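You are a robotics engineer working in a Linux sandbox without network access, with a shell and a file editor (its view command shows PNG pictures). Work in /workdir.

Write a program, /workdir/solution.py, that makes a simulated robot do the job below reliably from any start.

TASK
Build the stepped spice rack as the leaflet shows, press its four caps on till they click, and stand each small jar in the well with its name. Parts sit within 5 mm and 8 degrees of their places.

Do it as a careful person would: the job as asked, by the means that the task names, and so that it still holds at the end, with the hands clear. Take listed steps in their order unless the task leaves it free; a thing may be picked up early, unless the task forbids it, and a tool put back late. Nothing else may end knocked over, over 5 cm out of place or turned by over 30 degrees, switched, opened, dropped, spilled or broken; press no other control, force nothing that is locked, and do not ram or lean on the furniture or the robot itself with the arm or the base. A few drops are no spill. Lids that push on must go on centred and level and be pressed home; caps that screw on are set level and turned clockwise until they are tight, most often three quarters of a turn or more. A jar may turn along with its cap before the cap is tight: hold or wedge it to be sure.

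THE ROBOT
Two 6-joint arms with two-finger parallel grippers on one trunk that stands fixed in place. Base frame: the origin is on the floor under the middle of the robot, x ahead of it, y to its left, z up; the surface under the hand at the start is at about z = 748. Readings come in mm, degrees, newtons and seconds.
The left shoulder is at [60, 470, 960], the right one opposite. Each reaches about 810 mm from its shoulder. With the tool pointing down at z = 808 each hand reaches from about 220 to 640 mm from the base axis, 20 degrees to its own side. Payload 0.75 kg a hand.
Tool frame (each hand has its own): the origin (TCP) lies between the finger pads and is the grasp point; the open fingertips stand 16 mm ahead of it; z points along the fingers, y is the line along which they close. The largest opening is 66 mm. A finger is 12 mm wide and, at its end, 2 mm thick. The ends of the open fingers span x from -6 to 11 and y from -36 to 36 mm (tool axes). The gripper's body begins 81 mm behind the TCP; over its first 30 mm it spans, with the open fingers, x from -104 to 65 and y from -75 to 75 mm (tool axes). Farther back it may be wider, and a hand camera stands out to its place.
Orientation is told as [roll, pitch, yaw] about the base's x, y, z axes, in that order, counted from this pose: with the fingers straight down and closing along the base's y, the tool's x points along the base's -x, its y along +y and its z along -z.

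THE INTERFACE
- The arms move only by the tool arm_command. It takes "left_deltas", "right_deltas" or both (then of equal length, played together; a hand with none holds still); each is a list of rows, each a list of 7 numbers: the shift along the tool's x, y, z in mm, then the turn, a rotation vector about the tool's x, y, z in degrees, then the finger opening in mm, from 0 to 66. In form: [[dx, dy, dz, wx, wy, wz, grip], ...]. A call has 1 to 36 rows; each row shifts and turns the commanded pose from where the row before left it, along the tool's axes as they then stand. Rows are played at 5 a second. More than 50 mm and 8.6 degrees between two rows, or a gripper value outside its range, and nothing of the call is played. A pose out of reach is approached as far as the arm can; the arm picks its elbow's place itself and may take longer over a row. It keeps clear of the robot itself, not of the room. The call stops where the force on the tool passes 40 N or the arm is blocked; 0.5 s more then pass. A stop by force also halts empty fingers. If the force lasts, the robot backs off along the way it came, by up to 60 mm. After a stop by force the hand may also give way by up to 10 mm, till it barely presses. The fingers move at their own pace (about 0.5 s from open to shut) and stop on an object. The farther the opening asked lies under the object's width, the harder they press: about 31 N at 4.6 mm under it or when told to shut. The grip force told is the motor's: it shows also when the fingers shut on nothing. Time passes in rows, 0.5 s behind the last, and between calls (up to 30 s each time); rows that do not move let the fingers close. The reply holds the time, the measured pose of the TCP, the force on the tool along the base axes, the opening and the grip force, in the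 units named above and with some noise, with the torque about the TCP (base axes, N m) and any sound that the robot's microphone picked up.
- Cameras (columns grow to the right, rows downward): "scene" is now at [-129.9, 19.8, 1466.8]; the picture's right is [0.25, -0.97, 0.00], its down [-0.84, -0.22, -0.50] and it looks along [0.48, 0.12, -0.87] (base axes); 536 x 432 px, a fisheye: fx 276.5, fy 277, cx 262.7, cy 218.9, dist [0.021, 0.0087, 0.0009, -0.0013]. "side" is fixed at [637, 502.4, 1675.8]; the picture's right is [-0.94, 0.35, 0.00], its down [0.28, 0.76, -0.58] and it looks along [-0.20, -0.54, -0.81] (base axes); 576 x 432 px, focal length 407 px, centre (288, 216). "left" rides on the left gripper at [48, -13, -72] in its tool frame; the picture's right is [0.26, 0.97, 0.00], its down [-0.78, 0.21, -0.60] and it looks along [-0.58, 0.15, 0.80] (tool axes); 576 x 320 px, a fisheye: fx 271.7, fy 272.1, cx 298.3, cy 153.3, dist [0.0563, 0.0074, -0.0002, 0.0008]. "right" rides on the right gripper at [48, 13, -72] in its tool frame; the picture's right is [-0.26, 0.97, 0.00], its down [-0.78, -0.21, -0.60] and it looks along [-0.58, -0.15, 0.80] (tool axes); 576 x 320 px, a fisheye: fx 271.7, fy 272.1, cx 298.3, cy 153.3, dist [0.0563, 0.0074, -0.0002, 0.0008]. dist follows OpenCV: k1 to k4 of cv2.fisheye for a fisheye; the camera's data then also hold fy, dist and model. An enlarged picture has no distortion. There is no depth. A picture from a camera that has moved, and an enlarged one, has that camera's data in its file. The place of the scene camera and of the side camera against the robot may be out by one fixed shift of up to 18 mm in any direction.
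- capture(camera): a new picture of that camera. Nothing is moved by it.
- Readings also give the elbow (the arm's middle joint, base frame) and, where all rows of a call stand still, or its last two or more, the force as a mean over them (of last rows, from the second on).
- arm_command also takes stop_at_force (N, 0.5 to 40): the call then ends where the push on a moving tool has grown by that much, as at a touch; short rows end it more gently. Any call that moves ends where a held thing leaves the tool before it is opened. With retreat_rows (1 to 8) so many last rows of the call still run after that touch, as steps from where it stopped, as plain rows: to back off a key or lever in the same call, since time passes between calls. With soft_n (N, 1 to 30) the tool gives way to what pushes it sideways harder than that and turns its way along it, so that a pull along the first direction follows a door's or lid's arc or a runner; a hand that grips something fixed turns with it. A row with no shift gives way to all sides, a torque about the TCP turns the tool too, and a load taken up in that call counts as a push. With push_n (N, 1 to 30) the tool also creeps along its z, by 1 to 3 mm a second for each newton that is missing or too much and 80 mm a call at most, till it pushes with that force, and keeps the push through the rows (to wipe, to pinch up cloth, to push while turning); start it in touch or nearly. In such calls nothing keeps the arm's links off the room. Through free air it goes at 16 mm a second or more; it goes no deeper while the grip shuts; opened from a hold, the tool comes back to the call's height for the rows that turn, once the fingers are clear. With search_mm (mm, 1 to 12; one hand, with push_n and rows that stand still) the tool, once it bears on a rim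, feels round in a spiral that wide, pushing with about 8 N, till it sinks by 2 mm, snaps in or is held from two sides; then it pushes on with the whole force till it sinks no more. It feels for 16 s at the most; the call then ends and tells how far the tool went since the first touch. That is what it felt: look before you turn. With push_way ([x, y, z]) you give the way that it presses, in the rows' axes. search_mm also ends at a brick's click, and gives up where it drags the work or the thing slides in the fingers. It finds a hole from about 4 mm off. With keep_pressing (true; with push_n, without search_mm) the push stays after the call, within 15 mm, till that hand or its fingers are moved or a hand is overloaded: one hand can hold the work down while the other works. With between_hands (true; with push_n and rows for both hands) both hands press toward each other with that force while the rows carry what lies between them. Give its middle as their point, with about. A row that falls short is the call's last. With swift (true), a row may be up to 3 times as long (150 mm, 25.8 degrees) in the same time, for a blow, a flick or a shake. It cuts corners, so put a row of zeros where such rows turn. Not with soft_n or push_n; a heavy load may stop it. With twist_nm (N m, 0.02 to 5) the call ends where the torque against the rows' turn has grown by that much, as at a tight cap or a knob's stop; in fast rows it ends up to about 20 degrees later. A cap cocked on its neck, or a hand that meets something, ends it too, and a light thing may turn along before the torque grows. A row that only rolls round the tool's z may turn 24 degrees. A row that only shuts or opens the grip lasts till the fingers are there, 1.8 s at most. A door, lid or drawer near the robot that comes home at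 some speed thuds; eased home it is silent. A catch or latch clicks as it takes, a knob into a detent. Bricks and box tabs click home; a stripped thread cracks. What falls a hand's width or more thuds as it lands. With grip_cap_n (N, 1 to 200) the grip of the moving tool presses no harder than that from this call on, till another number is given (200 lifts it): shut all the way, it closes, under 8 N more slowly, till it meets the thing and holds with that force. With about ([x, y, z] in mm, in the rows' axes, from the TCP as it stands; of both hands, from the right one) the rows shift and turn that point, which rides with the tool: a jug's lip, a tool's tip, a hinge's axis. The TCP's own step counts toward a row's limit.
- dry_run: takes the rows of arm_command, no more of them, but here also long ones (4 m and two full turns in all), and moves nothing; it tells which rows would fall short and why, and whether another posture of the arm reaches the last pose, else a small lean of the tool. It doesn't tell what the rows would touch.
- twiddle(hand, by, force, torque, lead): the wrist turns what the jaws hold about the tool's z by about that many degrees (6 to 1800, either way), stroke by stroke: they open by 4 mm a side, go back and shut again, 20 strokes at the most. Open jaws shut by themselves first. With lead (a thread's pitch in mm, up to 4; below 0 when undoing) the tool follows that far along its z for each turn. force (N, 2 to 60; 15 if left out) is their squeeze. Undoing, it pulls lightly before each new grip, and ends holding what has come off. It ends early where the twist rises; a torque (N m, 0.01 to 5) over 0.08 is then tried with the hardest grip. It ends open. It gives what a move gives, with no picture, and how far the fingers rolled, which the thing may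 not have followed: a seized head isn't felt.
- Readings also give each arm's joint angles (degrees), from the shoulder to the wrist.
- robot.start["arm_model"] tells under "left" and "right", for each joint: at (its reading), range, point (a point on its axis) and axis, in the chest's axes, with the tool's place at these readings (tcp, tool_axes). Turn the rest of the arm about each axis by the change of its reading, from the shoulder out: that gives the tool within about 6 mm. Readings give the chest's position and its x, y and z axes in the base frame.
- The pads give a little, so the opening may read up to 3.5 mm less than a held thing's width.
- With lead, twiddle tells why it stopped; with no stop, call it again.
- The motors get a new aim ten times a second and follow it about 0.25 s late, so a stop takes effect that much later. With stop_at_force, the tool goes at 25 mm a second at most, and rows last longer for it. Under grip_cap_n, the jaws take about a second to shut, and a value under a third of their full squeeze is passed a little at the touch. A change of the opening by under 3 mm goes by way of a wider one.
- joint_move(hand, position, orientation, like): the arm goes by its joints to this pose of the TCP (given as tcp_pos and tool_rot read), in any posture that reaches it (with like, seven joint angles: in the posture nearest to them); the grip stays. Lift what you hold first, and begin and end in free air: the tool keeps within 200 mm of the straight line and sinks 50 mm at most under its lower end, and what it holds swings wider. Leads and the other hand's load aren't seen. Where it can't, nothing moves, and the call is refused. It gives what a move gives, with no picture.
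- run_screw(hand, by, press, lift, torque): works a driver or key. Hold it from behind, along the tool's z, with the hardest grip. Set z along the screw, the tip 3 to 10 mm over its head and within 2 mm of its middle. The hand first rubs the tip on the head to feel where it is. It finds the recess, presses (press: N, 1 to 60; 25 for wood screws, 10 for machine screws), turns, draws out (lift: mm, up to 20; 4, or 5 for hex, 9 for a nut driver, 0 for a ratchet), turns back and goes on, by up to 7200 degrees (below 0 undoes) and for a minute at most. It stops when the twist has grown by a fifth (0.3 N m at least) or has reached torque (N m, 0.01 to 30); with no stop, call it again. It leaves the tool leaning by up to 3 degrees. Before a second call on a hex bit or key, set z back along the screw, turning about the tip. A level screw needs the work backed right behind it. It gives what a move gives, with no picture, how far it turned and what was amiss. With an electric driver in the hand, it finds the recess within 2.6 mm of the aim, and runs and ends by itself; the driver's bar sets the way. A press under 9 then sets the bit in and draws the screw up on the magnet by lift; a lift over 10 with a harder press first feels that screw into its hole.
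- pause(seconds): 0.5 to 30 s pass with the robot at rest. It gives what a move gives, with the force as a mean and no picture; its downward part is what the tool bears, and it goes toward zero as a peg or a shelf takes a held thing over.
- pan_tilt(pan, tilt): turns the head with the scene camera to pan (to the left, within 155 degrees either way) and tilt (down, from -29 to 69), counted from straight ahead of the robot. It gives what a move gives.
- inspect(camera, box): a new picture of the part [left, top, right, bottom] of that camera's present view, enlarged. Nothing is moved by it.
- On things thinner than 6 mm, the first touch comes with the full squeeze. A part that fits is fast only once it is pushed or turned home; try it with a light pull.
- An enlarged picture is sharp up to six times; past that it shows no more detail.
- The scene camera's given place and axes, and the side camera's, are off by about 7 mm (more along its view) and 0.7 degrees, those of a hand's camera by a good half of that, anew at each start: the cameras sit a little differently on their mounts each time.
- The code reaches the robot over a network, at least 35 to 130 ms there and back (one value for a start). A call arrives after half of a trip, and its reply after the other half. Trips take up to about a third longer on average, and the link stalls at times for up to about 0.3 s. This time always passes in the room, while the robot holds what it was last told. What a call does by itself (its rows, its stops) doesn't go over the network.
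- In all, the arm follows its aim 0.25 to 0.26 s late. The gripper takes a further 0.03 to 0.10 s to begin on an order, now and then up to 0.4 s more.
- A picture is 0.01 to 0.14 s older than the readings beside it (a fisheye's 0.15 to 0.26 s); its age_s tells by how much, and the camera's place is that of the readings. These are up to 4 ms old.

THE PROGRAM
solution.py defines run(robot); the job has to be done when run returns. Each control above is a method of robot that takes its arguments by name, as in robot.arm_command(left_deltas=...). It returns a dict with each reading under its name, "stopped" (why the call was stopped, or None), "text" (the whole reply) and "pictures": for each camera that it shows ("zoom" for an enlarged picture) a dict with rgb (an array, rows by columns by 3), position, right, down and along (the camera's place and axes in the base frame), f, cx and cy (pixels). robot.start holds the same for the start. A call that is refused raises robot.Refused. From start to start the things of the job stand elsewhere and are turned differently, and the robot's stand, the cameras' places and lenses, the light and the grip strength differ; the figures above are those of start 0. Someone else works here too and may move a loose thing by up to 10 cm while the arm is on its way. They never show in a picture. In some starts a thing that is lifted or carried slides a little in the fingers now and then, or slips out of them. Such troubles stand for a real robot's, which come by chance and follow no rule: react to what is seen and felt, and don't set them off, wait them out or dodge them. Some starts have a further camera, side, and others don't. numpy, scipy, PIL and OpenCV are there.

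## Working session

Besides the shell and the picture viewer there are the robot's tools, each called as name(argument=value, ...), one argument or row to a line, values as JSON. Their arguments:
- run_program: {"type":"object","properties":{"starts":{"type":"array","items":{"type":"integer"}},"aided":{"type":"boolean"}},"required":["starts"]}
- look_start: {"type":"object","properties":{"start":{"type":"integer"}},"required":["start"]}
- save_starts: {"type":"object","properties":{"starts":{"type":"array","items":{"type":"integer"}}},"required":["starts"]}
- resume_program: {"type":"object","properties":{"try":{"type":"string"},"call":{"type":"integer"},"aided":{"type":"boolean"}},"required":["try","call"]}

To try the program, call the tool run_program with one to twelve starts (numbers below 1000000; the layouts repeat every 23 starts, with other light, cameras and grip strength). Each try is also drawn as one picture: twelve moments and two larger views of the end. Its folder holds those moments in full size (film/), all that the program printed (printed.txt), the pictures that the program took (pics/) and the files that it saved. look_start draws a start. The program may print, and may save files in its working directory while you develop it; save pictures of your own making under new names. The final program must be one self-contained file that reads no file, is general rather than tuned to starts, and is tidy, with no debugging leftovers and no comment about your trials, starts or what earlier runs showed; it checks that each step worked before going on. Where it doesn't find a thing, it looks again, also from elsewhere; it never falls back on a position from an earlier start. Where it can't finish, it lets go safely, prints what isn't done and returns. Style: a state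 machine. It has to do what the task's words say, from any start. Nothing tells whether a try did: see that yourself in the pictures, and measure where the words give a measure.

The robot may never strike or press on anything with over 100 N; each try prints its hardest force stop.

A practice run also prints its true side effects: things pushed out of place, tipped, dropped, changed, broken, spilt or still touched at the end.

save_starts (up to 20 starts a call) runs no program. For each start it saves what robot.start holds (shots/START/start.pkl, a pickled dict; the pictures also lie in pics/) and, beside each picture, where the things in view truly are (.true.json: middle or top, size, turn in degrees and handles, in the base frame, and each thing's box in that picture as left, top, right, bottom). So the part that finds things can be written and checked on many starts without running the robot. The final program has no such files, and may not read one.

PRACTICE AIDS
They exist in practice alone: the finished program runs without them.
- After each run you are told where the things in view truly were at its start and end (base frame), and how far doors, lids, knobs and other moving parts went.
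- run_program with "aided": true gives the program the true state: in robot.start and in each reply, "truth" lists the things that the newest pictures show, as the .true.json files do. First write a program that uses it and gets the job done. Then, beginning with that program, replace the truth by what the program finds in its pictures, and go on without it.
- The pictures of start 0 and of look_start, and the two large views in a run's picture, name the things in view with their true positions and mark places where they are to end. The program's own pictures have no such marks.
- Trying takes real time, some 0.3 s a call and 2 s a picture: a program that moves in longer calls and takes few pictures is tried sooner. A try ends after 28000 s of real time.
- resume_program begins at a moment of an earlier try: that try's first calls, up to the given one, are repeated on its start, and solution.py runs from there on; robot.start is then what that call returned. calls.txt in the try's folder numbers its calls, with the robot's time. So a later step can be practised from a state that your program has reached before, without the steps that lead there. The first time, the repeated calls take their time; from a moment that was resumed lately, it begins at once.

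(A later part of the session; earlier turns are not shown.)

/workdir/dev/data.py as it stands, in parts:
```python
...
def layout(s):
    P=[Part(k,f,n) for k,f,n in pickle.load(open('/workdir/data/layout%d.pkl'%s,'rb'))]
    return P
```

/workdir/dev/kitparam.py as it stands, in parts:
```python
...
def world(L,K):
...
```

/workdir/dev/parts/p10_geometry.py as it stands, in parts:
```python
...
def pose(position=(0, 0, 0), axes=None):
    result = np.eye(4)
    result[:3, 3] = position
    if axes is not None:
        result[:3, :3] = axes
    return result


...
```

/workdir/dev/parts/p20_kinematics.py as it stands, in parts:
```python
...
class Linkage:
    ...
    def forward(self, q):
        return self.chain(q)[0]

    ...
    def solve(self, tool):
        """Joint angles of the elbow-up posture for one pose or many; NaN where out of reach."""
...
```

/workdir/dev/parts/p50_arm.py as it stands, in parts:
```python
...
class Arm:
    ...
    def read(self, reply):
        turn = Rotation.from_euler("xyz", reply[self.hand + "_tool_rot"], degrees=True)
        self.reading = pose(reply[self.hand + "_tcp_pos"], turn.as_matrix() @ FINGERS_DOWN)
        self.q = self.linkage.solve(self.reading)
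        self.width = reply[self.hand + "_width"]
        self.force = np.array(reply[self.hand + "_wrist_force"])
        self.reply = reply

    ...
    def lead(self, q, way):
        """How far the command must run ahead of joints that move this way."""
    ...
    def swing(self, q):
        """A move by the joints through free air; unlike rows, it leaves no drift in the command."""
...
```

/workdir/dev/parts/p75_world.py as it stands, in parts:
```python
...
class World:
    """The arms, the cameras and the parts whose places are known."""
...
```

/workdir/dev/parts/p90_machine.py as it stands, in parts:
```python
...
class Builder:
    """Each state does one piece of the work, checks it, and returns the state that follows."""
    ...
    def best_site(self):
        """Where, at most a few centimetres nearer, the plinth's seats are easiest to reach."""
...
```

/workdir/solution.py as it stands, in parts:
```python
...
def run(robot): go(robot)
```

```bash
cd /workdir/dev; cat par.sh lg.sh; sed -n 1,60p t20.py; ls ../data | head -60; cat parts/p57_finder.py
```

```text
#!/bin/bash
# par.sh script args... : splits args over two processes
export OMP_NUM_THREADS=1 OPENBLAS_NUM_THREADS=1
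s=$1; shift; a=(); b=(); i=0
for x in "$@"; do if (( i%2 )); then b+=($x); else a+=($x); fi; i=$((i+1)); done
python3 $s "${a[@]}" >/tmp/a.txt 2>&1 &
python3 $s "${b[@]}" >/tmp/b.txt 2>&1
wait; cat /tmp/a.txt /tmp/b.txt
#!/bin/bash
# short log: lg.sh run_start [from-pattern]
sed -n "/${2:-^front}/,\$p" /workdir/runs/$1/log.txt | grep -vE '^   look|^     near|^\[(fetch|carry|release|choose|press)|  width' | cut -c1-200
from data import *
import sys,time
def near(p,TP):
    c=[q for q in TP if q.kind==p.kind]
    if not c: return ''
    q=min(c,key=lambda q:length(p.middle-q.t['centre']))
    d=p.middle-q.t['centre']
    if length(d)>25: return 'X'
    bad=p.name!=p.kind and p.name.split()[0] not in q.name
    return '%.0f'%length(d)+('NAME' if bad else '')+('TILT' if p.kind=='jar' and abs(lean_of(p.frame)-q.t['tilt'])>20 else '')+(' y%.0f t%.0f/%d '%(wrap(yaw_of(p.frame)-yaw_of(q.frame)),lean_of(p.frame),q.t['tilt'])+str(getattr(p,'note','')) if p.kind=='shelf' else '')
for s in map(int,sys.argv[1:]):
    wide,V=fixed(s); good=V[0].frame@inverse(V[0].told); TP=true_parts(s)
    for v in V: v.frame=v.told
    t0=time.time(); board=find_board(V); C=V[0].frame@inverse(V[0].told)
    D=good@inverse(C); out=[]
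    for q in TP: q.t['centre']=place(inverse(D),q.t['centre'])
    F=Finder(V,[board])
    for kind,names in STOCK.items():
        keep=F.find(kind,names)
        out.append(kind+('' if len(keep)==len(names) else ' MISSING%d'%(len(names)-len(keep)))+' '+' '.join('%.0f:%s'%(100*p.merit,near(p,TP)) for p in keep)+' |'+' '.join('%.0f:%s'%(100*m,near(p,TP)) for m,p in F.rest[:1]))
    print(s,'%.0fs'%(time.time()-t0),'; '.join(out),flush=True)
    im=mosaic(V,(0,0,760),(0,-1,0),(1,0,0),(-700,700),(200,900),1.0)
    for p in F.known:
        pts,h=p.shape.outline(place(inverse(p.frame),F.plan.eye),1000,3); pts=pts[~p.shape.blocks(place(inverse(p.frame),F.plan.eye),pts,-.25)]
        sp=F.plan.spots(place(p.frame,pts))[0]*1.5+F.plan.low
        for x,y in sp: cv2.circle(im,(int(round(700-y)),int(round(900-x))),0,(0,255,0),-1)
        x,y=F.plan.spots(p.middle[None])[0][0]*1.5+F.plan.low
        cv2.putText(im,p.name,(int(715-y),int(900-x)),0,.45,(0,255,255),1)
    cv2.imwrite('/workdir/v/f%d.jpg'%s,im)
caps.pkl
colours.pkl
corr0.npy
corr1.npy
corr10.npy
corr11.npy
corr12.npy
corr13.npy
corr14.npy
corr15.npy
corr16.npy
corr17.npy
corr18.npy
corr19.npy
corr2.npy
corr20.npy
corr21.npy
corr22.npy
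corr3.npy
corr4.npy
corr5.npy
corr6.npy
corr7.npy
corr8.npy
corr9.npy
layout0.pkl
layout1.pkl
layout10.pkl
layout11.pkl
layout12.pkl
layout13.pkl
layout14.pkl
layout15.pkl
layout16.pkl
layout17.pkl
layout18.pkl
layout19.pkl
layout2.pkl
layout20.pkl
layout21.pkl
layout22.pkl
layout3.pkl
layout4.pkl
layout5.pkl
layout6.pkl
layout7.pkl
layout8.pkl
layout9.pkl
tiles0.pkl
tiles1.pkl
tiles10.pkl
tiles11.pkl
tiles12.pkl
tiles13.pkl
tiles14.pkl
tiles15.pkl
tiles16.pkl
tiles17.pkl
tiles18.pkl
tiles19.pkl
# ----------------------------------------------------------------------------------------------
# Finding and naming the parts
# ----------------------------------------------------------------------------------------------

BENCH_LOW, BENCH_HIGH = np.array([200.0, -680.0]), np.array([850.0, 680.0])
TABLE_LOW, TABLE_HIGH = np.array([-200.0, -610.0]), np.array([380.0, 610.0])
PALETTE = {"salt": (203, 199, 209), "paprika": (134, 37, 31), "dill": (80, 113, 53),
           "turmeric": (196, 160, 31), "pepper": (39, 36, 36), "cinnamon": (91, 54, 35),
           "poppy": (65, 91, 129), "curry": (183, 100, 29), "sumac": (85, 42, 75),
           "rose": (205, 133, 152)}
WELLS = {"light shelf": ("salt", "paprika", "dill", "turmeric", "pepper"),
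         "dark shelf": ("cinnamon", "poppy", "curry", "sumac", "rose")}
STOCK = {"plinth": ["plinth"], "leaflet": ["leaflet"], "shelf": list(WELLS), "rail": ["rail"],
         "side": ["side"] * 2, "jar": list(PALETTE), "cap": ["cap"] * 4}


def disc(radius, count=40):
    """Points spread evenly over a disc in the x-y plane."""
    number = np.arange(count) + 0.5
    return radius * np.sqrt(number / count)[:, None] * np.c_[np.cos(2.4 * number),
                                                             np.sin(2.4 * number), 0.0 * number]


def colour_at(views, points, bodies, percentile=50):
    """The median colour of the points in the view that sees most of them, or None."""
    seen, view = max(((v.sees(points, bodies, -1.0), v) for v in views), key=lambda s: s[0].sum())
    if seen.sum() < 4:
        return None
    return np.percentile(view.sample(view.rgb, view.project(points[seen])), percentile, axis=0)


def colour_gap(colour, expected):
    """Squared difference of hue and, more leniently, of brightness; about 1 for a fair match."""
    gap = np.log((np.asarray(colour) + 12.0) / (np.asarray(expected) + 12.0))
    return ((gap - gap.mean()) ** 2).sum() / 0.15**2 + gap.mean() ** 2 / 0.45**2


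def resting_poses(kind):
    """The ways in which a part may rest at x = y = 0 on the board."""
    def turned(rest, first, last, step):
        return [flat_pose(0, 0, BOARD_TOP, yaw) @ rest for yaw in np.arange(first, last, step)]

    def on_side(radius, height):
        return pose((-height / 2, 0, radius), rotation((0, 90, 0)))

    upright = np.eye(4)
    if kind == "shelf":
        return [rest for roll in (-9, 0, 9)
                for rest in turned(pose((0, 0, -abs(roll) / 3), rotation((0, roll, 0))), 0, 180, 3)]
    if kind == "rail":
        return turned(upright, 0, 180, 2)
    if kind == "jar":
        return turned(upright, 0, 1, 1) + turned(on_side(JAR_RADIUS, JAR_HEIGHT), 0, 360, 7.5)
    if kind == "cap":
        return turned(upright, 0, 1, 1) + turned(on_side(CAP_RADIUS, CAP_HEIGHT), 0, 360, 30)
    if kind == "side":
        return turned(upright, 0, 360, 4)
    return turned(upright, -30, 30, 1.5)


def level_under(board, point):
    """Height of the board or the table at a point."""
    inside = (np.abs(place(inverse(board.frame), point)[..., :2]) < BOARD_HALF).all(axis=-1)
    return np.where(inside, BOARD_TOP, TABLE_TOP)


def find_board(views):
    """Finds the board and the plinth, and sets the views' camera right by their known sizes."""
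    plan, found = Plan(views, BENCH_LOW, BENCH_HIGH), []
    for kind, yaws in (("plinth", np.arange(-15, 16, 1.5)), ("board", np.arange(-8, 8.1, 0.5))):
        rises = [found[0].position[2]] if found else BOARD_TOP + np.arange(-18.0, 31.0, 6.0)
        rests = [flat_pose(0, 0, z, yaw) for z in rises for yaw in yaws]
        found.append(Part(kind, plan.search(SHAPES[kind], rests, (330, -220), (720, 220), 1,
                                            pieces=80)[0]))
    for thing in found + views:
        thing.frame = shifted(thing.frame, (0, 0, BOARD_TOP - rises[0]))
    unknowns = [Unknown(views, spread(6.0, 0.6))]
    unknowns += [Unknown(part, spread((5, 5, 0), (0, 0, 0.7))) for part in found]
    fit = Fit(views, found, unknowns).run(4000)
    return found[1] if min(fit.support(part)[0] for part in found) > 0.4 else None


def label_contrast(view, frame, parts):
    """How much brighter the middle of the plinth's face toward -x is than the rest, or None."""
    middle, ends = (place(frame, [(-88.5, way * y, z) for y in ys for way in (1, -1)
                                  for z in (4, 7, 10, 13, 16)])
                    for ys in (range(2, 46, 4), range(60, 150, 10)))
    label, plain = colour_at([view], middle, parts, 70), colour_at([view], ends, parts)
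    height = length(np.subtract(*view.project(place(frame, [(-88, 0, 0), (-88, 0, PLINTH_HEIGHT)]))))
    if label is None or plain is None or height < 10.0:
        return None
    return math.log((label[1] + 2.0) / (plain[1] + 2.0))


class Finder:
    """Looks for parts that are not yet known, in pictures taken from one place."""

    ENOUGH = {"plinth": 0.65, "leaflet": 0.45, "side": 0.62, "shelf": 0.7, "rail": 0.65,
              "jar": 0.55, "cap": 0.5}

    def __init__(self, views, known, witnesses=(), low=BENCH_LOW, high=BENCH_HIGH):
        self.views = list(views) + [view for view in witnesses if view not in views]
        self.known = list(known)
        self.board = next(part for part in known if part.kind == "board")
        self.low = np.maximum(low, self.board.position[:2] + TABLE_LOW)
        self.high = np.minimum(high, self.board.position[:2] + TABLE_HIGH)
        self.plan = Plan(views, self.low - 160.0, self.high + 160.0)
        for part in known:
            if part is not self.board:
                self.cover(part)

    def cover(self, part):
        """Small and printed parts are blanked out, lest their edges be taken for another part."""
        self.plan.cover(part, wholly=part.kind in ("leaflet", "shelf", "jar", "cap"))

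    def seeing(self, part):
        corners = place(part.frame, np.vstack(part.shape.corners()))
        return [view for view in self.views if view.inside(view.project(corners), -20.0).any()
                and length(part.middle - view.position) < 2.0 * view.focal[0]]

    def settle(self, part):
        """Fits a part's pose to the pictures; tells how well its outline is borne out."""
        views = self.seeing(part)
        if not views:
            return 0.0
        if part.kind == "shelf":
            along_ray = np.r_[10.0 * unit(part.middle - self.plan.eye), 0.0, 0.0, 0.0]
            scatter = np.c_[own_spread(part.frame, 3.0, (1.5, 5.0, 1.0)), along_ray]
        elif part.kind == "rail":
            scatter = own_spread(part.frame, (2.5, 10.0, 0.5), (0.0, 0.0, 1.2))
        else:
            scatter = part.doubt((2.5, 2.5, 0.5), (0.0, 0.0, 6.0 if part.round else 1.2))[1]
        fit = Fit(views, [part], [Unknown(part, scatter, part.middle)], self.known)
        share, count = fit.run(0 if part.round else 300).support()
        if part.kind == "shelf" and share > 0.5:
            self.bring_to_rest(part)
            fit = Fit(views, [part], [Unknown(part, scatter[:, :6] / 2, part.middle)], self.known)
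            share, count = fit.run(0).support()
        return share * count / (count + 3.0)

    def bring_to_rest(self, part):
        """Slides a part along the line of sight until it touches the board or the table."""
        ray = (part.middle - self.plan.eye) / (self.plan.eye[2] - part.middle[2])
        for _ in range(3):
            points = place(part.frame, box_points(*part.shape.bounds(), 7.0))
            gap = np.percentile(points[:, 2] - level_under(self.board, points), 1.0)
            part.frame = shifted(part.frame, 0.8 * gap * ray)

    def colour(self, part, points, hidden_by_itself=True):
        bodies = self.known + [part] * hidden_by_itself
        return colour_at(self.views, place(part.frame, points), bodies)

    def facing(self, part, radius, heights):
        """Points on the wall of a round part that face the camera."""
        eye = place(inverse(part.frame), self.plan.eye)
        angles = math.atan2(eye[1], eye[0]) + np.linspace(-0.6, 0.6, 5)
        return np.array([(radius * math.cos(a), radius * math.sin(a), z)
                         for a in angles for z in heights])

    def misfits(self, part):
        """For each name that the part might have, how badly its colours fit; 1 is fair."""
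        if part.kind == "cap":
            colour = self.colour(part, self.facing(part, CAP_RADIUS, (4, 7, 10, 13)))
            return {} if colour is None else {"cap": colour_gap(np.maximum(colour, 28), (28,) * 3)}
        if part.kind == "jar":
            gain, glare = (0.36, 6.0) if part.upright else (0.45, 20.0)
            seen = [(self.colour(part, self.facing(part, 19.0, range(8, 45, 8))), gain, glare)]
            if part.upright:
                seen.append((self.colour(part, disc(15.0) + (0, 0, JAR_HEIGHT)), 1.0, 0.0))
            seen = [entry for entry in seen if entry[0] is not None]
            return {name: np.mean([colour_gap(colour, gain * np.array(tint) + glare)
                                   for colour, gain, glare in seen])
                    for name, tint in PALETTE.items() if seen}
        if part.kind == "shelf":
            return self.read_wells(part)
        return {part.kind: 0.0}

    def read_wells(self, shelf):
        """Tells the shelves apart by their labels, and turns the first name to the left."""
        colours = [self.colour(shelf, disc(12.0) + (0, well * WELL_PITCH, SHELF_THICKNESS))
                   for well in range(2, -3, -1)]
        seen = [well for well, colour in enumerate(colours) if colour is not None]
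        if len(seen) < 3:
            return {}
        found = np.array([colours[well] for well in seen])
        found = (found - found.mean(axis=1, keepdims=True) * 0.6)
        options = []
        for (name, wells), way in itertools.product(WELLS.items(), (1, -1)):
            printed = np.array([PALETTE[spice] for spice in wells[::way]], float)[seen]
            printed = (printed - printed.mean(axis=1, keepdims=True) * 0.6)
            likeness = unit((found - found.mean(axis=0)).ravel()) @ unit(
                (printed - printed.mean(axis=0)).ravel())
            options.append((likeness, name, way))
        likeness, name, way = max(options)
        shelf.note = np.round(sorted(o[0] for o in options)[2:], 2)
        if way < 0:
            shelf.frame = shelf.frame @ flat_pose(0, 0, 0, 180)
        return {name: (1.0 - likeness) / 0.15}

    def candidates(self, kind, count):
        """Parts of a kind wherever the edges suggest one, on the board or on the table."""
        low = self.low + (kind == "leaflet") * np.array([2 * BOARD_HALF[0], 0.0])
        pitch, pieces = (3.0, 24) if kind in ("jar", "cap") else (4.0, 50)
        frames = self.plan.search(SHAPES[kind], resting_poses(kind), low, self.high, count, pitch,
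                                  pieces)
        return [part for frame in frames for part in self.levels(kind, frame)]

    def levels(self, kind, frame):
        """The parts, on the board or on the table, that look like one at this pose."""
        lowest = place(frame, np.vstack(SHAPES[kind].corners()))[:, 2].min()
        if kind == "cap" and lean_of(frame) > 30.0:
            yield from self.levels(kind, flat_pose(*place(frame, SHAPES[kind].middle)[:2], lowest, 0))
        ray = (frame[:3, 3] - self.plan.eye) / (self.plan.eye[2] - frame[2, 3])
        for level in (BOARD_TOP, TABLE_TOP):
            rise = level - (lowest if kind != "shelf" else frame[2, 3])
            part = Part(kind, shifted(frame, -rise * ray))
            if level in level_under(self.board, part.middle + disc(8.0, 8)):
                yield part

    def merit(self, part, names):
        share = self.settle(part) - 0.6 * max(0.7 - self.plan.open_share(part), 0.0)
        if share < 0.35 or any(part.overlaps(other) for other in self.known):
            return 0.0
        part.misfits = self.misfits(part)
        misfit = min([value for name, value in part.misfits.items() if name in names], default=50)
        part.why = share, misfit
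        unlikely = part.kind == "cap" and not part.upright
        return share - 0.05 * max(misfit - 1.5, 0.0) - 0.1 * unlikely

    def choose(self, candidates, names):
        """Takes the best candidates that agree with each other, up to one for each name."""
        found, rated = [], [(self.merit(part, names), part) for part in candidates]
        while rated and len(found) < len(names):
            merit, part = max(rated, key=lambda entry: entry[0])
            part.merit = merit  # DEV
            if merit < self.ENOUGH[part.kind]:
                break
            found.append(part)
            self.known.append(part)
            self.cover(part)
            rated = [(self.merit(other, names) if length(other.middle - part.middle) < 130.0
                      else merit, other) for merit, other in rated
                     if merit > 0.0 and other is not part]
        self.rest = sorted(rated, key=lambda e: -e[0])[:2]  # DEV
        if found:
            costs = [[part.misfits.get(name, 50.0) for name in names] for part in found]
            for row, column in zip(*linear_sum_assignment(np.sqrt(costs))):
                found[row].name = names[column]
        return found

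    def find(self, kind, names):
        return self.choose(self.candidates(kind, 12 + 5 * len(names)), names)
```

```bash
cd /workdir/dev; cat parts/p40_fitting.py parts/p55_plan.py
```

```text
# ----------------------------------------------------------------------------------------------
# Pictures, and the fitting of known outlines to the edges in them
# ----------------------------------------------------------------------------------------------

class View:
    """One picture with its lens; frame is the camera's pose (x right, y down, z ahead)."""

    def __init__(self, picture, frame=None):
        self.rgb = np.ascontiguousarray(picture["rgb"][:, :, :3])
        self.height, self.width = self.rgb.shape[:2]
        self.focal = np.array([picture["f"], picture.get("fy", picture["f"])], float)
        self.centre = np.array([picture["cx"], picture["cy"]], float)
        self.fisheye = picture["dist"] if picture.get("model") == "fisheye" else None
        if self.fisheye is None:
            self.centre -= 0.5
        axes = np.array([picture["right"], picture["down"], picture["along"]], float).T
        left, _, right = np.linalg.svd(axes)
        self.told = pose(picture["position"], left @ right)
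        self.frame = self.told if frame is None else frame
        self.tone = cv2.GaussianBlur(self.rgb.astype(np.float32) + 24.0, (0, 0), 0.7)
        self.screens = []

    @property
    def position(self):
        return self.frame[:3, 3]

    def project(self, points):
        local = (np.asarray(points, float) - self.position) @ self.frame[:3, :3]
        if self.fisheye is None:
            flat = local[..., :2] / np.maximum(local[..., 2:], 1e-3)
        else:
            radius = np.maximum(np.linalg.norm(local[..., :2], axis=-1, keepdims=True), 1e-9)
            angle = np.arctan2(radius, local[..., 2:])
            bent = angle * np.polyval([*self.fisheye[::-1], 1.0], angle**2)
            flat = local[..., :2] * bent / radius
        return flat * self.focal + self.centre

    def rays(self, pixels):
        """World directions through pixels of an enlarged picture."""
        flat = (np.asarray(pixels, float) - self.centre) / self.focal
        return unit(np.concatenate([flat, np.ones_like(flat[..., :1])], -1) @ self.frame[:3, :3].T)

    def on_level(self, pixels, z):
        rays = self.rays(pixels)
        return self.position + rays * (z - self.position[2]) / rays[..., 2:]

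    def inside(self, pixels, border=3.0):
        return ((pixels[..., 0] > border) & (pixels[..., 0] < self.width - 1 - border)
                & (pixels[..., 1] > border) & (pixels[..., 1] < self.height - 1 - border))

    def sees(self, points, bodies, margin=-0.25):
        """Which points are in the picture and hidden by no body."""
        seen = self.inside(self.project(points))
        for body, grown in [(b, margin) for b in bodies] + self.screens:
            if seen.any():
                into = inverse(body.frame)
                seen[seen] = ~body.shape.blocks(place(into, self.position),
                                                place(into, points[seen]), grown)
        return seen

    def sample(self, image, pixels):
        grid = np.asarray(pixels, np.float32)
        flat = grid.reshape(-1, grid.shape[-2], 2) if grid.ndim > 2 else grid[None]
        values = cv2.remap(image, flat, None, cv2.INTER_LINEAR, borderMode=cv2.BORDER_REPLICATE)
        return values.reshape(grid.shape[:-1] + image.shape[2:])


def spread(shift=0.0, turn=0.0):
    """Six standard deviations as a matrix that maps unit normal numbers to a twist."""
    return np.diag(np.r_[np.broadcast_to(shift, 3), np.broadcast_to(turn, 3)].astype(float))


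def own_spread(frame, shift=0.0, turn=0.0):
    """As spread, along the frame's own axes."""
    return np.kron(np.eye(2), frame[:3, :3]) @ spread(shift, turn)


class Unknown:
    """One rigid displacement to be found, shared by some bodies or views."""

    def __init__(self, members, scatter, centre=None):
        self.members = members if isinstance(members, list) else [members]
        self.scatter = scatter[:, np.abs(scatter).max(axis=0) > 0.0]
        self.centre = self.members[0].position.copy() if centre is None else np.array(centre)
        self.twist = np.zeros(6)
        self.covariance = self.scatter @ self.scatter.T


class Fit:
    """Moves bodies and cameras until the bodies' outlines lie on edges in the pictures."""

    PITCH = 14.0
    EDGE_CONTRAST = 0.03
    EDGE_NOISE = 0.6

    def __init__(self, views, bodies, unknowns, screens=()):
        self.views, self.bodies, self.unknowns = views, bodies, unknowns
        self.screens = list(bodies) + list(screens)
        self.origin = {m: m.frame for u in unknowns for m in u.members}
        stops = np.cumsum([0] + [u.scatter.shape[1] for u in unknowns])
        self.slots = [slice(a, b) for a, b in zip(stops, stops[1:])]
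        self.state = np.zeros(stops[-1])
        self.covariance = np.eye(stops[-1])
        self.owner, self.matched = np.zeros(0, int), np.zeros(0, bool)
        self.random = np.random.default_rng(0)

    def apply(self, state):
        self.state = state
        for member, frame in self.origin.items():
            member.frame = frame
        for unknown, slot in zip(self.unknowns, self.slots):
            unknown.twist = unknown.scatter @ state[slot]
            for member in unknown.members:
                member.frame = nudged(member.frame, unknown.twist, unknown.centre)

    def probes(self, view):
        """Visible outline pieces: pixel, half length, normal, slope by state, and body."""
        points, halves, owner = [], [], []
        for index, body in enumerate(self.bodies):
            eye = place(inverse(body.frame), view.position)
            local, half = body.shape.outline(eye, view.focal[0], self.PITCH)
            points.append(place(body.frame, local))
            halves.append(half @ body.frame[:3, :3].T)
            owner.append(np.full(len(local), index))
        points, halves, owner = np.vstack(points), np.vstack(halves), np.concatenate(owner)
        keep = view.inside(view.project(points))
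        points, halves, owner = points[keep], halves[keep], owner[keep]
        ends = np.vstack([points - halves, points + halves])
        ends += 1.2 * unit(view.position - ends)
        keep = view.sees(ends, self.screens).reshape(2, -1).all(axis=0)
        points, halves, owner = points[keep], halves[keep], owner[keep]
        pixels = view.project(points)
        along = view.project(points + halves) - pixels
        normal = unit(along[:, ::-1] * (1.0, -1.0))
        gain = np.stack([((view.project(points + step) - pixels) * normal).sum(axis=1) * 100.0
                         for step in np.eye(3) * 0.01], axis=1)
        slope = np.zeros((len(points), len(self.state)))
        for unknown, slot in zip(self.unknowns, self.slots):
            share = np.array([b in unknown.members for b in self.bodies], float)[owner]
            share -= view in unknown.members
            lever = np.radians(np.cross(points - unknown.centre - unknown.twist[:3], gain))
            slope[:, slot] = share[:, None] * (np.c_[gain, lever] @ unknown.scatter)
        keep = np.linalg.norm(along, axis=1) > 0.7
        return pixels[keep], along[keep], normal[keep], slope[keep], owner[keep]

    def measure(self, reach=None):
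        """Edge strength across every visible piece of outline, up to reach pixels away."""
        found = [(view, *self.probes(view)) for view in self.views]
        slope = np.vstack([f[4] for f in found])
        self.owner = np.concatenate([f[5] for f in found])
        self.matched = np.zeros(len(slope), bool)
        if len(slope) < 6:
            return None, None
        if reach is None:
            reach = int(np.clip(2.8 * np.percentile(np.linalg.norm(slope, axis=1), 85), 6, 110))
        across = np.arange(-reach - 1.0, reach + 2.0)[None, None, :, None]
        lengthwise = np.linspace(-1.0, 1.0, 7)[None, :, None, None]
        strengths = []
        for view, pixels, along, normal, _, _ in found:
            if len(pixels):
                grid = (pixels[:, None, None] + lengthwise * along[:, None, None]
                        + across * normal[:, None, None])
                profile = view.sample(view.tone, grid).mean(axis=1)
                window = np.ones((1, 7))
                level = np.sqrt(cv2.dilate(profile, window) * cv2.erode(profile, window))[:, 1:-1]
                step = np.sqrt((((profile[:, 2:] - profile[:, :-2]) / level / 2) ** 2).mean(axis=2))
                strengths.append(step * view.inside(grid[:, 3, 1:-1], 1.0))
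        return slope, np.vstack(strengths)

    def peaks(self, strength):
        """Merit of each local maximum of edge strength (else zero) and its exact offset."""
        before, here, after = strength[:, :-2], strength[:, 1:-1], strength[:, 2:]
        sharp = here - 0.7 * cv2.blur(strength, (9, 1))[:, 1:-1]
        merit = np.where((here >= before) & (here > after) & (sharp > 0.002),
                         sharp / (np.abs(sharp) + self.EDGE_CONTRAST / 3), 0.0)
        shift = 0.5 * (before - after) / np.minimum(before - 2 * here + after, -1e-9)
        middle = (merit.shape[1] - 1) // 2
        return merit, np.arange(-middle, middle + 1) + np.clip(shift, -0.5, 0.5)

    def search(self, starts):
        """Wide search: many trial displacements, each drawn onto ever nearer edges."""
        slope, strength = self.measure()
        if slope is None:
            return
        merit, offset = self.peaks(strength)
        rows, middle = np.arange(len(slope)), (merit.shape[1] - 1) // 2
        gap = np.arange(-middle, middle + 1)[:, None] - np.arange(-middle, middle + 1)
        trials = np.vstack([np.zeros((1, len(self.state))),
                            self.random.normal(0.0, 1.1, (starts, len(self.state))) - self.state])
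        first = min(max(middle / 6.0, 1.5), 9.0)
        for width, survivors in zip(np.geomspace(first, 1.0, 5), (120, 60, 30, 12, 1)):
            bell = np.exp(-0.5 * (gap / width) ** 2)
            mass = merit**2 @ bell
            pull = (merit**2 * offset) @ bell / np.maximum(mass, 1e-9)
            value = mass / (0.35 + mass)
            for refine in range(4):
                moved = trials @ slope.T
                at = np.clip(np.rint(moved).astype(int) + middle, 0, 2 * middle)
                weight = value[rows, at] * (np.abs(moved) <= middle)
                score = weight.sum(axis=1) - 0.5 * ((trials + self.state) ** 2).sum(axis=1)
                keep = np.argsort(-score)[:survivors if refine == 3 else 200]
                trials, moved, at, weight = trials[keep], moved[keep], at[keep], weight[keep]
                if refine < 3:
                    weight = weight / width**2
                    normal = np.einsum("tp,pi,pj->tij", weight, slope, slope, optimize=True)
                    push = (weight * (pull[rows, at] - moved)) @ slope - trials - self.state
                    normal += np.eye(len(self.state))
                    trials = trials + 1.5 * np.linalg.solve(normal, push[..., None])[..., 0]
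        self.apply(self.state + trials[0])

    def polish(self, widths):
        """Weighted least squares on the nearest edges."""
        slope, strength = self.measure(6)
        if slope is None:
            return
        merit, offset = self.peaks(strength)
        rows, change = np.arange(len(slope)), np.zeros(len(self.state))
        for width in widths:
            miss = offset - (slope @ change)[:, None]
            worth = merit * np.exp(-0.5 * (miss / width) ** 2)
            best = worth.argmax(axis=1)
            miss, weight = miss[rows, best], worth[rows, best] / self.EDGE_NOISE**2
            normal = (slope.T * weight) @ slope + np.eye(len(change))
            change += np.linalg.solve(normal, slope.T @ (weight * miss) - self.state - change)
        self.matched = (np.abs(miss) < 1.2) & (merit[rows, best] > 0.3)
        self.slope, self.covariance = slope, np.linalg.inv(normal)
        self.apply(self.state + change)

    def run(self, starts=1500, rounds=1):
        """Fits from the given poses, and again from poses picked by chance while the fit is poor."""
        best = None
        for number in range(rounds):
            if number:
                self.apply(self.random.normal(0.0, 0.8, len(self.state)))
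            if starts:
                self.search(starts)
            self.polish((2.5, 2.0, 1.5, 1.2))
            if best is None or self.evidence() > best[0]:
                best = self.evidence(), self.state
            if self.support()[0] > 0.72:
                break
        self.apply(best[1])
        self.polish((1.2, 1.0, 0.9))
        for unknown, slot in zip(self.unknowns, self.slots):
            unknown.covariance = unknown.scatter @ self.covariance[slot, slot] @ unknown.scatter.T
        return self

    def drop(self, unknown):
        """Takes one displacement back."""
        state = self.state.copy()
        state[self.slots[self.unknowns.index(unknown)]] = 0.0
        self.apply(state)

    def support(self, *members):
        """The share of the visible outline that lies on edges, and how many pieces do."""
        chosen = self.matched[np.array([body in members or not members
                                        for body in self.bodies])[self.owner]]
        return (float(chosen.mean()) if len(chosen) else 0.0), int(chosen.sum())

    def weakest(self, unknown):
        """The support among those pieces that tell most about the least supported displacement."""
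        if not self.matched.any():
            return 0.0
        slope = self.slope[:, self.slots[self.unknowns.index(unknown)]]
        told, borne = slope.T @ slope, slope[self.matched].T @ slope[self.matched]
        prior = np.eye(len(told))
        return float(np.linalg.eigvals(np.linalg.solve(told + prior, borne + prior)).real.min())

    def bears_out(self, unknown):
        share, count = self.support(*unknown.members)
        return share > 0.5 and count >= 6 and self.weakest(unknown) > 0.2

    def evidence(self):
        """Ranks rival fits of the same pictures."""
        return self.matched.sum() - 0.5 * len(self.matched) - 0.2 * self.state @ self.state


# ----------------------------------------------------------------------------------------------
# Searching pictures for a shape that may be anywhere
# ----------------------------------------------------------------------------------------------

class Plan:
    """The edges in pictures taken from one place, redrawn as a map at the board's level."""

    STEP, TURNS, CELL = 1.5, 8, 60
    HIDDEN = 0.3

    def __init__(self, views, low, high):
        self.views, self.eye, self.low = views, views[0].position, np.array(low, float)
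        xs, ys = (np.arange(a, b, self.STEP) for a, b in zip(low, high))
        grid = np.stack(np.broadcast_arrays(xs[:, None], ys, BOARD_TOP), axis=-1)
        slopes, best = np.zeros((2, len(xs), len(ys), 3), np.float32), np.full(grid.shape[:2], 3.0)
        for view in views:
            pixels = view.project(grid)
            inset = np.minimum(pixels, (view.width - 1, view.height - 1) - pixels).min(axis=2)
            tone, better = np.log(view.sample(view.tone, pixels)), inset > best
            for axis in (0, 1):
                slopes[axis][better] = cv2.Scharr(tone, -1, axis, 1 - axis, scale=1 / 32)[better]
            best = np.maximum(best, inset)
        power = [((slopes[0] * math.cos(a) + slopes[1] * math.sin(a)) ** 2).mean(axis=2)
                 for a in np.arange(self.TURNS) * math.pi / self.TURNS]
        self.edges = np.zeros((self.TURNS, len(xs), len(ys)), np.float32)
        for turn, edges in enumerate(self.edges):
            clear = np.sqrt(np.maximum(power[turn] - power[turn - self.TURNS // 2], 0.0))
            clear = np.maximum(clear - 0.7 * cv2.blur(clear, (9, 9)), 0.0)
            edges[:] = cv2.dilate(clear / (clear + 0.015), np.ones((3, 3)))
        self.veil = np.where(best > 3.0, -np.inf, np.inf).astype(np.float32)
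        for body, margin in views[0].screens:
            self.cover(body, margin)

    def spots(self, points):
        """Map cells on which the points fall, and by how much their height magnifies them."""
        scale = (self.eye[2] - BOARD_TOP) / np.maximum(self.eye[2] - points[:, 2:], 5.0)
        return (self.eye[:2] + (points[:, :2] - self.eye[:2]) * scale - self.low) / self.STEP, scale

    def cover(self, body, margin=1.5, wholly=False):
        """Notes below which height a known body hides things, or blanks its place out wholly."""
        for corners in body.shape.corners():
            points = place(body.frame, corners)
            hull = ConvexHull(points).equations
            (top, left), (bottom, right) = (np.clip(end(self.spots(points)[0], axis=0) + pad, 0,
                                                    self.veil.shape).astype(int)
                                            for end, pad in ((np.min, -3), (np.max, 4)))
            cells = np.mgrid[top:bottom, left:right].transpose(1, 2, 0) * self.STEP + self.low
            rays = np.concatenate([cells, np.full_like(cells[..., :1], BOARD_TOP)], -1) - self.eye
            rate = rays @ hull[:, :3].T + 1e-9
            share = (margin - hull[:, :3] @ self.eye - hull[:, 3]) / rate
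            enter = np.where(rate < 0.0, share, -np.inf).max(axis=2)
            hit = enter < np.where(rate > 0.0, share, np.inf).min(axis=2)
            veil = self.veil[top:bottom, left:right]
            veil[hit] = np.inf if wholly else np.maximum(veil, self.eye[2] + enter * rays[..., 2])[hit]

    def open_share(self, body):
        """How much of a body's outline is neither hidden nor blanked out."""
        points = self.outline(body.shape, body.frame, 60)[0]
        cells = np.clip(np.rint(self.spots(points)[0]), 0, np.array(self.veil.shape) - 1).astype(int)
        return float((self.veil[cells[:, 0], cells[:, 1]] < points[:, 2] - 4.0).mean())

    def outline(self, shape, frame, pieces):
        """Middles and ends of the pieces of outline that face the camera."""
        eye = place(inverse(frame), self.eye)
        extent = length(np.subtract(*shape.bounds()))
        points, halves = shape.outline(eye, length(eye), 3.0 * extent / pieces)
        seen = ~shape.blocks(eye, points, -0.25)
        return place(frame, points[seen]), place(frame, (points + halves)[seen])

    def scores(self, shape, frame, offsets, pieces):
        """The mean edge strength under the outline, with the frame moved by each pair of offsets."""
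        points, ends = self.outline(shape, frame, pieces)
        spots, scale = self.spots(points)
        along = self.spots(ends)[0] - spots
        turn = np.rint(np.arctan2(along[:, 0], -along[:, 1]) * self.TURNS / math.pi).astype(int)
        rows, columns = (np.clip(np.rint(spots[:, [axis]] + scale * offsets[axis] / self.STEP), 0,
                                 self.veil.shape[axis] - 1).astype(int) for axis in (0, 1))
        cells = rows[:, :, None] * self.veil.shape[1] + columns[:, None, :]
        found = self.edges.take(cells + (turn % self.TURNS * self.veil.size)[:, None, None])
        found[self.veil.take(cells) > np.float32(points[:, 2, None, None] - 4.0)] = self.HIDDEN
        return found.mean(axis=0)

    def search(self, shape, rests, low, high, count, pitch=3.0, pieces=40):
        """The likeliest poses between low and high, of those that rests give at x = y = 0."""
        ticks = [np.arange(a, b, pitch) for a, b in zip(low, high)]
        found = []
        for xs, ys in itertools.product(*(np.array_split(t, math.ceil(len(t) / self.CELL))
                                          for t in ticks)):
            middle = np.array([xs.mean(), ys.mean(), 0.0])
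            offsets = xs - middle[0], ys - middle[1]
            scores = np.array([self.scores(shape, shifted(rest, middle), offsets, pieces)
                               for rest in rests])
            top = scores.max(axis=0)
            for i, j in zip(*np.nonzero(top >= cv2.dilate(top, np.ones((5, 5))))):
                found.append((top[i, j], rests[scores[:, i, j].argmax()], (xs[i], ys[j], 0.0)))
        found.sort(key=lambda entry: -entry[0])
        return [shifted(rest, offset) for _, rest, offset in found[:count]]
```

```bash
cd /workdir/dev; mkdir -p ../v; time bash par.sh t20.py 0 3 4 6 13 15 16 19 2>&1 | cut -c1-420
```

```text
0 105s plinth 84:1 |59:X; leaflet 96: |87:; shelf 97:2 y1 t0/0 [0.43 0.96] 83:1 y1 t0/0 [0.1  0.98] |36:X; rail 78:1 |72:10; side 87:0 85:1 |61:X; jar 88:2 83:1 80:1 79:1 76:1 76:1 75:1 67:3 65:1 60:3 |32:X; cap MISSING1 86: 79: 78: |49:
4 61s plinth 94:0 |0:14; leaflet 93: |92:; shelf 94:1 y-0 t0/0 [0.09 0.99] 88:0 y-0 t12/12 [0.46 0.98] |29:X; rail 95:1 |46:X; side 90:1 87:1 |48:X; jar MISSING1 93:2 86:1 79:1 78:1 77:1 75:1 73:1 73:1 66:1 |; cap 84: 83: 79: 78: |36:
13 69s plinth 99:0 |0:0; leaflet 93: |86:; shelf 98:1 y-0 t0/0 [0.09 0.98] 98:1 y-0 t0/0 [0.45 0.97] |53:X; rail 97:0 |59:X; side 91:0 89:0 |51:X; jar 87:1 80:1 80:0 79:0 76:1 74:1 71:1 69:1 69:0 68:1 |0:X; cap 87: 80: 79: 78: |35:
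16 85s plinth 93:1 |52:X; leaflet 96: |71:; shelf 98:0 y-1 t1/0 [0.15 0.96] 96:1 y-1 t0/0 [0.42 0.96] |44:X; rail 96:2 |59:X; side 88:1 81:1 |59:X; jar 78:0 74:2 73:2 72:1 75:2 69:1 69:2 68:1 66:2 62:X |0:1; cap 90: 87: 85: 84: |45:
3 99s plinth 91:1 |49:X; leaflet 96: |65:; shelf 95:2 y1 t0/0 [0.13 0.96] 92:3 y1 t7/6 [0.29 0.9 ] |49:X; rail 95:1 |59:X; side 91:0 79:1 |47:X; jar MISSING1 89:5 86:2 82:1 81:1 77:0 76:1 73:3 70:2 70:2 |55:2; cap 91: 86: 84: 79: |46:
6 59s plinth 90:0 |52:X; leaflet 93: |81:; shelf 99:1 y-0 t1/0 [0.46 0.94] 95:1 y-0 t1/0 [0.08 0.98] |56:X; rail 98:1 |59:X; side MISSING1 86:1 |55:6; jar 93:2 89:1 88:3 80:3 80:1 80:0 77:1 72:3 70:1 66:2 |0:14; cap 86: 81: 80: 54: |31:
15 68s plinth 88:1 |39:X; leaflet 95: |91:; shelf 97:1 y0 t0/0 [0.22 0.93] 96:1 y1 t1/0 [0.49 0.75] |22:X; rail 97:1 |69:X; side 88:0 88:0 |59:X; jar MISSING1 84:2 81:0 81:4 78:2 73:2 73:1 71:1 64:1 59:1 |52:3; cap 88: 85: 81: 64: |61:
19 83s plinth 89:1 |45:X; leaflet 83: |60:; shelf 96:2 y-0 t0/0 [0.41 0.98] 91:1 y0 t0/0 [0.12 0.95] |35:X; rail 84:1 |56:X; side 92:1 90:2 |64:X; jar 80:1 78:1 79:1 77:1 74:1 73:1 71:1 71:1 69:0 68:1 |0:X; cap 92: 89: 72: 52: |26:
real	5m29.535s
user	10m37.672s
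sys	0m2.357s
```

```bash
cd /workdir; grep '^\[' runs/024_start22/log.txt | sed -n '1p;2p;10p;$p'; ls runs | tail -8; cat solution.py; du -sh runs; df -h /workdir | tail -1; nproc
```

```text
[survey call 0 t 0 cpu 1 real 0]
[choose call 48 t 135 cpu 157 real 479]
[insert call 80 t 240 cpu 174 real 648]
[finish call 573 t 1219 cpu 376 real 2855]
023_start18
023_start4
023_start6
024_start0
024_start18
024_start22
024_start4
024_start6
import sys,os; sys.path.insert(0,'/workdir/dev')
os.environ['OMP_NUM_THREADS']='1'
from exp import go
def run(robot): go(robot)
770M	runs
/dev/vda        252G  2.6G   79G   4% /
2
```

```bash
cd /workdir/dev; export OMP_NUM_THREADS=1 OPENBLAS_NUM_THREADS=1; python3 - <<'E'
import resource,sys
sys.argv=['t20.py','6']
exec(open('t20.py').read())
print(resource.getrusage(resource.RUSAGE_SELF).ru_maxrss/1024)
E
cat > /workdir/dev/mem.sh <<'E'
#!/bin/bash
while true; do echo "$(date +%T) $(free -m | awk '/Mem/{print $3,$7}') $(ps -eo rss,comm | awk '/python/{printf "%d ",$1/1024}')"; sleep 20; done > /workdir/v/mem.txt
E
sed -i 's/\^   look|/^   look|^      rival|/' lg.sh; cat lg.sh
```

```text
6 74s plinth 90:0 |52:X; leaflet 93: |81:; shelf 99:1 y-0 t1/0 [0.46 0.94] 95:1 y-0 t1/0 [0.08 0.98] |56:X; rail 98:1 |59:X; side MISSING1 86:1 |55:6; jar 93:2 89:1 88:3 80:3 80:1 80:0 77:1 72:3 70:1 66:2 |0:14; cap 86: 81: 80: 54: |31:
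325.01171875
#!/bin/bash
# short log: lg.sh run_start [from-pattern]
sed -n "/${2:-^front}/,\$p" /workdir/runs/$1/log.txt | grep -vE '^   look|^      rival|^     near|^\[(fetch|carry|release|choose|press)|  width' | cut -c1-200
```

```bash
cd /workdir/dev; cat t24.py; sed -n 1,80p data.py
```

```text
from data import *
import sys,time
R=FakeRobot()
for arg in sys.argv[1:]:
    s,*d=map(int,arg.split(',')); B=Builder(R); W=B.world; arms=W.arms; W.parts=layout(s); pl=W.one('plinth'); out=[]; t0=time.time()
    pl.seated=np.eye(4); x0=pl.position[0]
    pl.frame=shifted(pl.frame,(*d,0)) if d else shifted(pl.frame,B.best_site()-pl.position)
    P=W.obstacles()
    g=Terrain([pl],floor=0.); out+=['BLOCK '+p.name for p in W.loose() if g.level(place(p.frame,body_points(p.shape)),6.).any()]
    for seat in leaflet_seats():
        name=seat.name; G=pl.frame@seat.frame; C=[p for p in P if p.name==name and not p.mounted]
        if not C: P.append(Part('cap',G)); P[-1].seated=G; continue
        rs=[(Planner(arms,p,[o for o in P if o is not p]).route(G),p) for p in sorted(C,key=lambda p:length(p.position-G[:3,3]))[:2]]
        ok=[(r,p) for r,p in rs if r]
        if ok:
            r,p=min(ok,key=lambda e:e[0][0].cost); c=r[0].cost-5*len(r)
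            if c>3.5 or len(r)>2 or (len(r)>1 and not p.round): out.append('%s %s%.0f'%(name[:4],''.join(t.arm.hand[0] for t in r),c))
        else:
            p=rs[0][1]; pp=Planner(arms,p,[o for o in P if o is not p]); a=min(pp.rate(a,p.frame).min() for a in arms); b=min(pp.rate(a,G).min() for a in arms)
            out.append('%s FAIL(%.0f,%.0f)'%(name[:4],a,b))
        p.frame=G; p.seated=G
    print(arg,'(%d%+d,%d,%d)'%(x0,pl.position[0]-x0,pl.position[1],yaw_of(pl.frame)),', '.join(out),flush=True)
from viz import *
import json,glob
def tiles(s):
    wide,V,arms=pickle.load(open('/workdir/data/tiles%d.pkl'%s,'rb'))
    for v in V+[wide]: v.tone=cv2.GaussianBlur(v.rgb.astype(np.float32)+24.0,(0,0),0.7)
    return wide,V
def true(s):
    T={}
    for f in sorted(glob.glob(f'/workdir/shots/{s%23}/pics/*.true.json')):
        for t in json.load(open(f))['things']: T[(t['name'],tuple(t['centre']))]=t
    return list(T.values())
KINDS=('plinth','side','shelf','rail','jar')
def true_parts(s):
    P=[]
    for t in true(s):
        n=t['name'];x,y,z=t['centre']
        k=[k for k in KINDS if k in n][0]
        p=Part(k,flat_pose(x,y,z-35 if k=='jar' else 760,t['yaw']+90),n); p.t=t; P.append(p)
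    return P
def fixed(s):
    import os
    wide,V=tiles(s); f='/workdir/data/corr%d.npy'%s
    if not os.path.exists(f):
        P=[p for p in true_parts(s) if not p.t['tilt']]
        U=Unknown(V,spread(12,.7)); F=Fit(V,P,[U]).run(3000)
        Us=[Unknown(p,p.scatter((.5,.5,0),(0,0,.4))) for p in P]; F=Fit(V,P,[Unknown(V,spread(2,.2))]+Us).run(0)
        print(s,F.support(),twist_between(V[0].told,V[0].frame))
        np.save(f,V[0].frame@inverse(V[0].told))
    C=np.load(f)
    for v in V+[wide]: v.frame=C@v.told
    return wide,V
def mosaic(V,origin,ex,ey,rx,ry,res):
    xs=np.arange(rx[0],rx[1],res);ys=np.arange(ry[1],ry[0],-res)
    P=np.array(origin)+xs[None,:,None]*np.array(ex)+ys[:,None,None]*np.array(ey)
    im=np.zeros(P.shape[:2]+(3,),np.uint8); best=np.zeros(im.shape[:2])
    for v in V:
        px=v.project(P); m=np.minimum(px,v.width-1-px).min(-1); k=m>best
        im[k]=v.sample(v.rgb,px)[k]; best[k]=m[k]
    return im[:,:,::-1].copy()
class FakeRobot:
    Refused=KeyError
    def __init__(s): s.start=pickle.load(open('/workdir/shots/0/start.pkl','rb'))
def layout(s):
    P=[Part(k,f,n) for k,f,n in pickle.load(open('/workdir/data/layout%d.pkl'%s,'rb'))]
    return P
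```

```bash
cd /workdir/dev; cat > mock.py <<'E'
"""smoke test of the state machine with an ideal robot (no pictures)"""
from data import *
import sys,types,random
LOGFILE[0]=open('/tmp/mock%s.txt'%sys.argv[1],'w')
class R(FakeRobot):
    def __init__(s):
        super().__init__(); s.calls=0; s.leans=0
    def reply(s,arm,aim,text=''):
        q=arm.linkage.solve(aim); q=q-arm.lead(q,np.zeros(6)); T=arm.linkage.forward(q); s.calls+=1
        w=arm.opening
        if w==0 and B.transfer and B.transfer.grasp.width: w=B.transfer.grasp.width-2
        if STATE[0]=='press': text='heard: snap' if sys._getframe(4).f_code.co_name=='lean' else ''
        h=arm.hand
        return {h+'_tool_rot':Rotation.from_matrix(T[:3,:3]@FINGERS_DOWN).as_euler('xyz',degrees=True),h+'_tcp_pos':T[:3,3],h+'_width':w,h+'_wrist_force':[0,0,0],'stopped':None,'text':text,'time_s':s.calls}
    def joint_move(s,hand,position,orientation,like):
        arm=B.world.arms[hand=='right']; return s.reply(arm,pose(position,Rotation.from_euler('xyz',orientation,degrees=True).as_matrix()@FINGERS_DOWN))
    def arm_command(s,**kw):
        arm=B.world.arms['right_deltas' in kw]; return s.reply(arm,arm.aim)
STATE=[None]
def cp(self,state): STATE[0]=state.__name__; log('['+state.__name__+']')
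Builder.checkpoint=cp
def look(self,arm,doubts=(),head=None,rivals=None):
    if arm.held: arm.held.frame=arm.load
    if random.random()<P: return None
    return types.SimpleNamespace(doubted=[],views=[])
World.look=look; World.follow_rack=lambda s,v:False; World.refresh=lambda s,v,p:[]
def discover(self,*a):
    for p in ALL:
        if p not in self.parts: self.parts.append(p)
World.discover=discover; World.sift=discover; World.screened=lambda s,v:v; World.calibrate=lambda s,a,b:[]
P=float(sys.argv[2]) if len(sys.argv)>2 else 0
r=R(); B=Builder(r); W=B.world; W.parts=layout(int(sys.argv[1])); ALL=list(W.parts); W.one('plinth').seated=np.eye(4)
W.head=types.SimpleNamespace(zoom=lambda *a:None,tiles=lambda:[])
for a in W.arms: a.swing(a.parking)
B.site=B.best_site(); B.run(B.choose); print(r.calls)
E
export OMP_NUM_THREADS=1; (time python3 mock.py 0) 2>&1 | tail -12 & python3 mock.py 16 0.15 2>&1 | tail; wait; grep -vE '^\[' /tmp/mock0.txt | head -40 | cut -c1-180
```

```text
Not done: left side, right side, light shelf, dark shelf, left cap of the light shelf, right cap of the light shelf, left cap of the dark shelf, right cap of the dark shelf, rail, rose jar, sumac jar, curry jar, poppy jar, cinnamon jar, pepper jar, turmeric jar, dill jar, paprika jar, salt jar
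364
Not done: left side, right side, light shelf, dark shelf, left cap of the light shelf, right cap of the light shelf, left cap of the dark shelf, right cap of the dark shelf, rail, rose jar, sumac jar, curry jar, poppy jar, cinnamon jar, pepper jar, turmeric jar, dill jar, paprika jar, salt jar
511

real	0m50.512s
user	0m45.484s
sys	0m3.979s
site [550. -60. 760.] {0.0: 14, 20.0: 13, 30.0: 12, 41.0: 11}
ASIDE cap [ 425. -101.  769.] [('right', 416.0, -370.0)]
  before closing [-4.04  0.56  9.52  0.78 -0.7   0.25]
  width 16.0
DRAW right [-41.   0.   0.] tilt 20 [ -9.02  -8.63 -25.44] [0 0 0]
  drawn [-51.2   -2.79  -7.78] [0 0 0]
  left to go [10.2   2.79  0.  ] 0.0
DRAW right [10.2   2.79  0.  ] tilt 10 [ -7.72  -8.16 -21.  ] [0 0 0]
  drawn [ 11.14  -3.51 -14.98] [0 0 0]
  left to go [-0.94  6.3   0.  ] 0.0
DRAW right [-0.94  6.3   0.  ] tilt 10 [ -9.22  -6.65 -22.83] [0 0 0]
  drawn [-10.2    8.87 -17.23] [0 0 0]
  left to go [ 9.26 -2.57  0.  ] 0.0
DRAW right [ 9.26 -2.57  0.  ] tilt 20 [ -9.02  -8.62 -25.85] [0 0 0]
  drawn [  9.4  -12.79 -19.31] [0 0 0]
  left to go [-0.14 10.21  0.  ] 0.0
DRAW right [-0.14 10.21  0.  ] tilt 10 [ -9.44  -6.72 -22.9 ] [0 0 0]
  drawn [ -8.82  12.42 -16.98] [0 0 0]
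  left to go [ 8.68 -2.21  0.  ] 0.0
STEP left side cost 5.2 [('left', 500.0, 87.0)] grasp [14.  0. 59.] tilt 20
  before closing [ 6.88 -1.3   8.14  0.64  0.75 -0.38]
  width 8.0
  hover miss 0 [[0.6, 1.0, -7.7], [0.6, 0.9, -6.7]]
  hover miss 0 [[-0.8, -0.8, 7.6], [-0.8, -0.7, 6.6]]
  felt [[0.1, -2.0, 13.5], [0.1, -1.8, 12.0]]
  IN? True [[0.1, -2.0, 13.5], [0.1, -1.8, 12.0]]
  hover miss 0 [[-0.3, 2.2, -8.1], [-0.2, 1.8, -6.6]]
  hover miss 0 [[0.1, -2.0, 8.0], [0.0, -1.7, 6.6]]
  hover miss 0 [[-0.3, 2.2, -8.1], [-0.2, 1.8, -6.6]]
  felt [[0.1, -2.0, 13.5], [0.1, -1.8, 12.0]]
  IN? True [[0.1, -2.0, 13.5], [0.1, -1.8, 12.0]]
  hover miss 0 [[-0.3, 2.1, -8.1], [-0.2, 1.8, -6.5]]
  hover miss 0 [[0.1, -1.9, 8.0], [0.0, -1.7, 6.5]]
  hover miss 0 [[-0.3, 2.1, -8.1], [-0.2, 1.8, -6.5]]
  felt [[0.1, -0.7, 13.4], [0.1, -0.5, 12.0]]
  IN? True [[0.1, -0.7, 13.4], [0.1, -0.5, 12.0]]
  hover miss 0 [[-0.3, 2.2, -8.1], [-0.2, 1.8, -6.6]]
  hover miss 0 [[0.1, -2.0, 8.0], [0.0, -1.7, 6.6]]
  hover miss 0 [[-0.3, 2.2, -8.1], [-0.2, 1.8, -6.6]]
  felt [[-0.6, -3.2, 13.5], [-0.6, -2.9, 12.0]]
```

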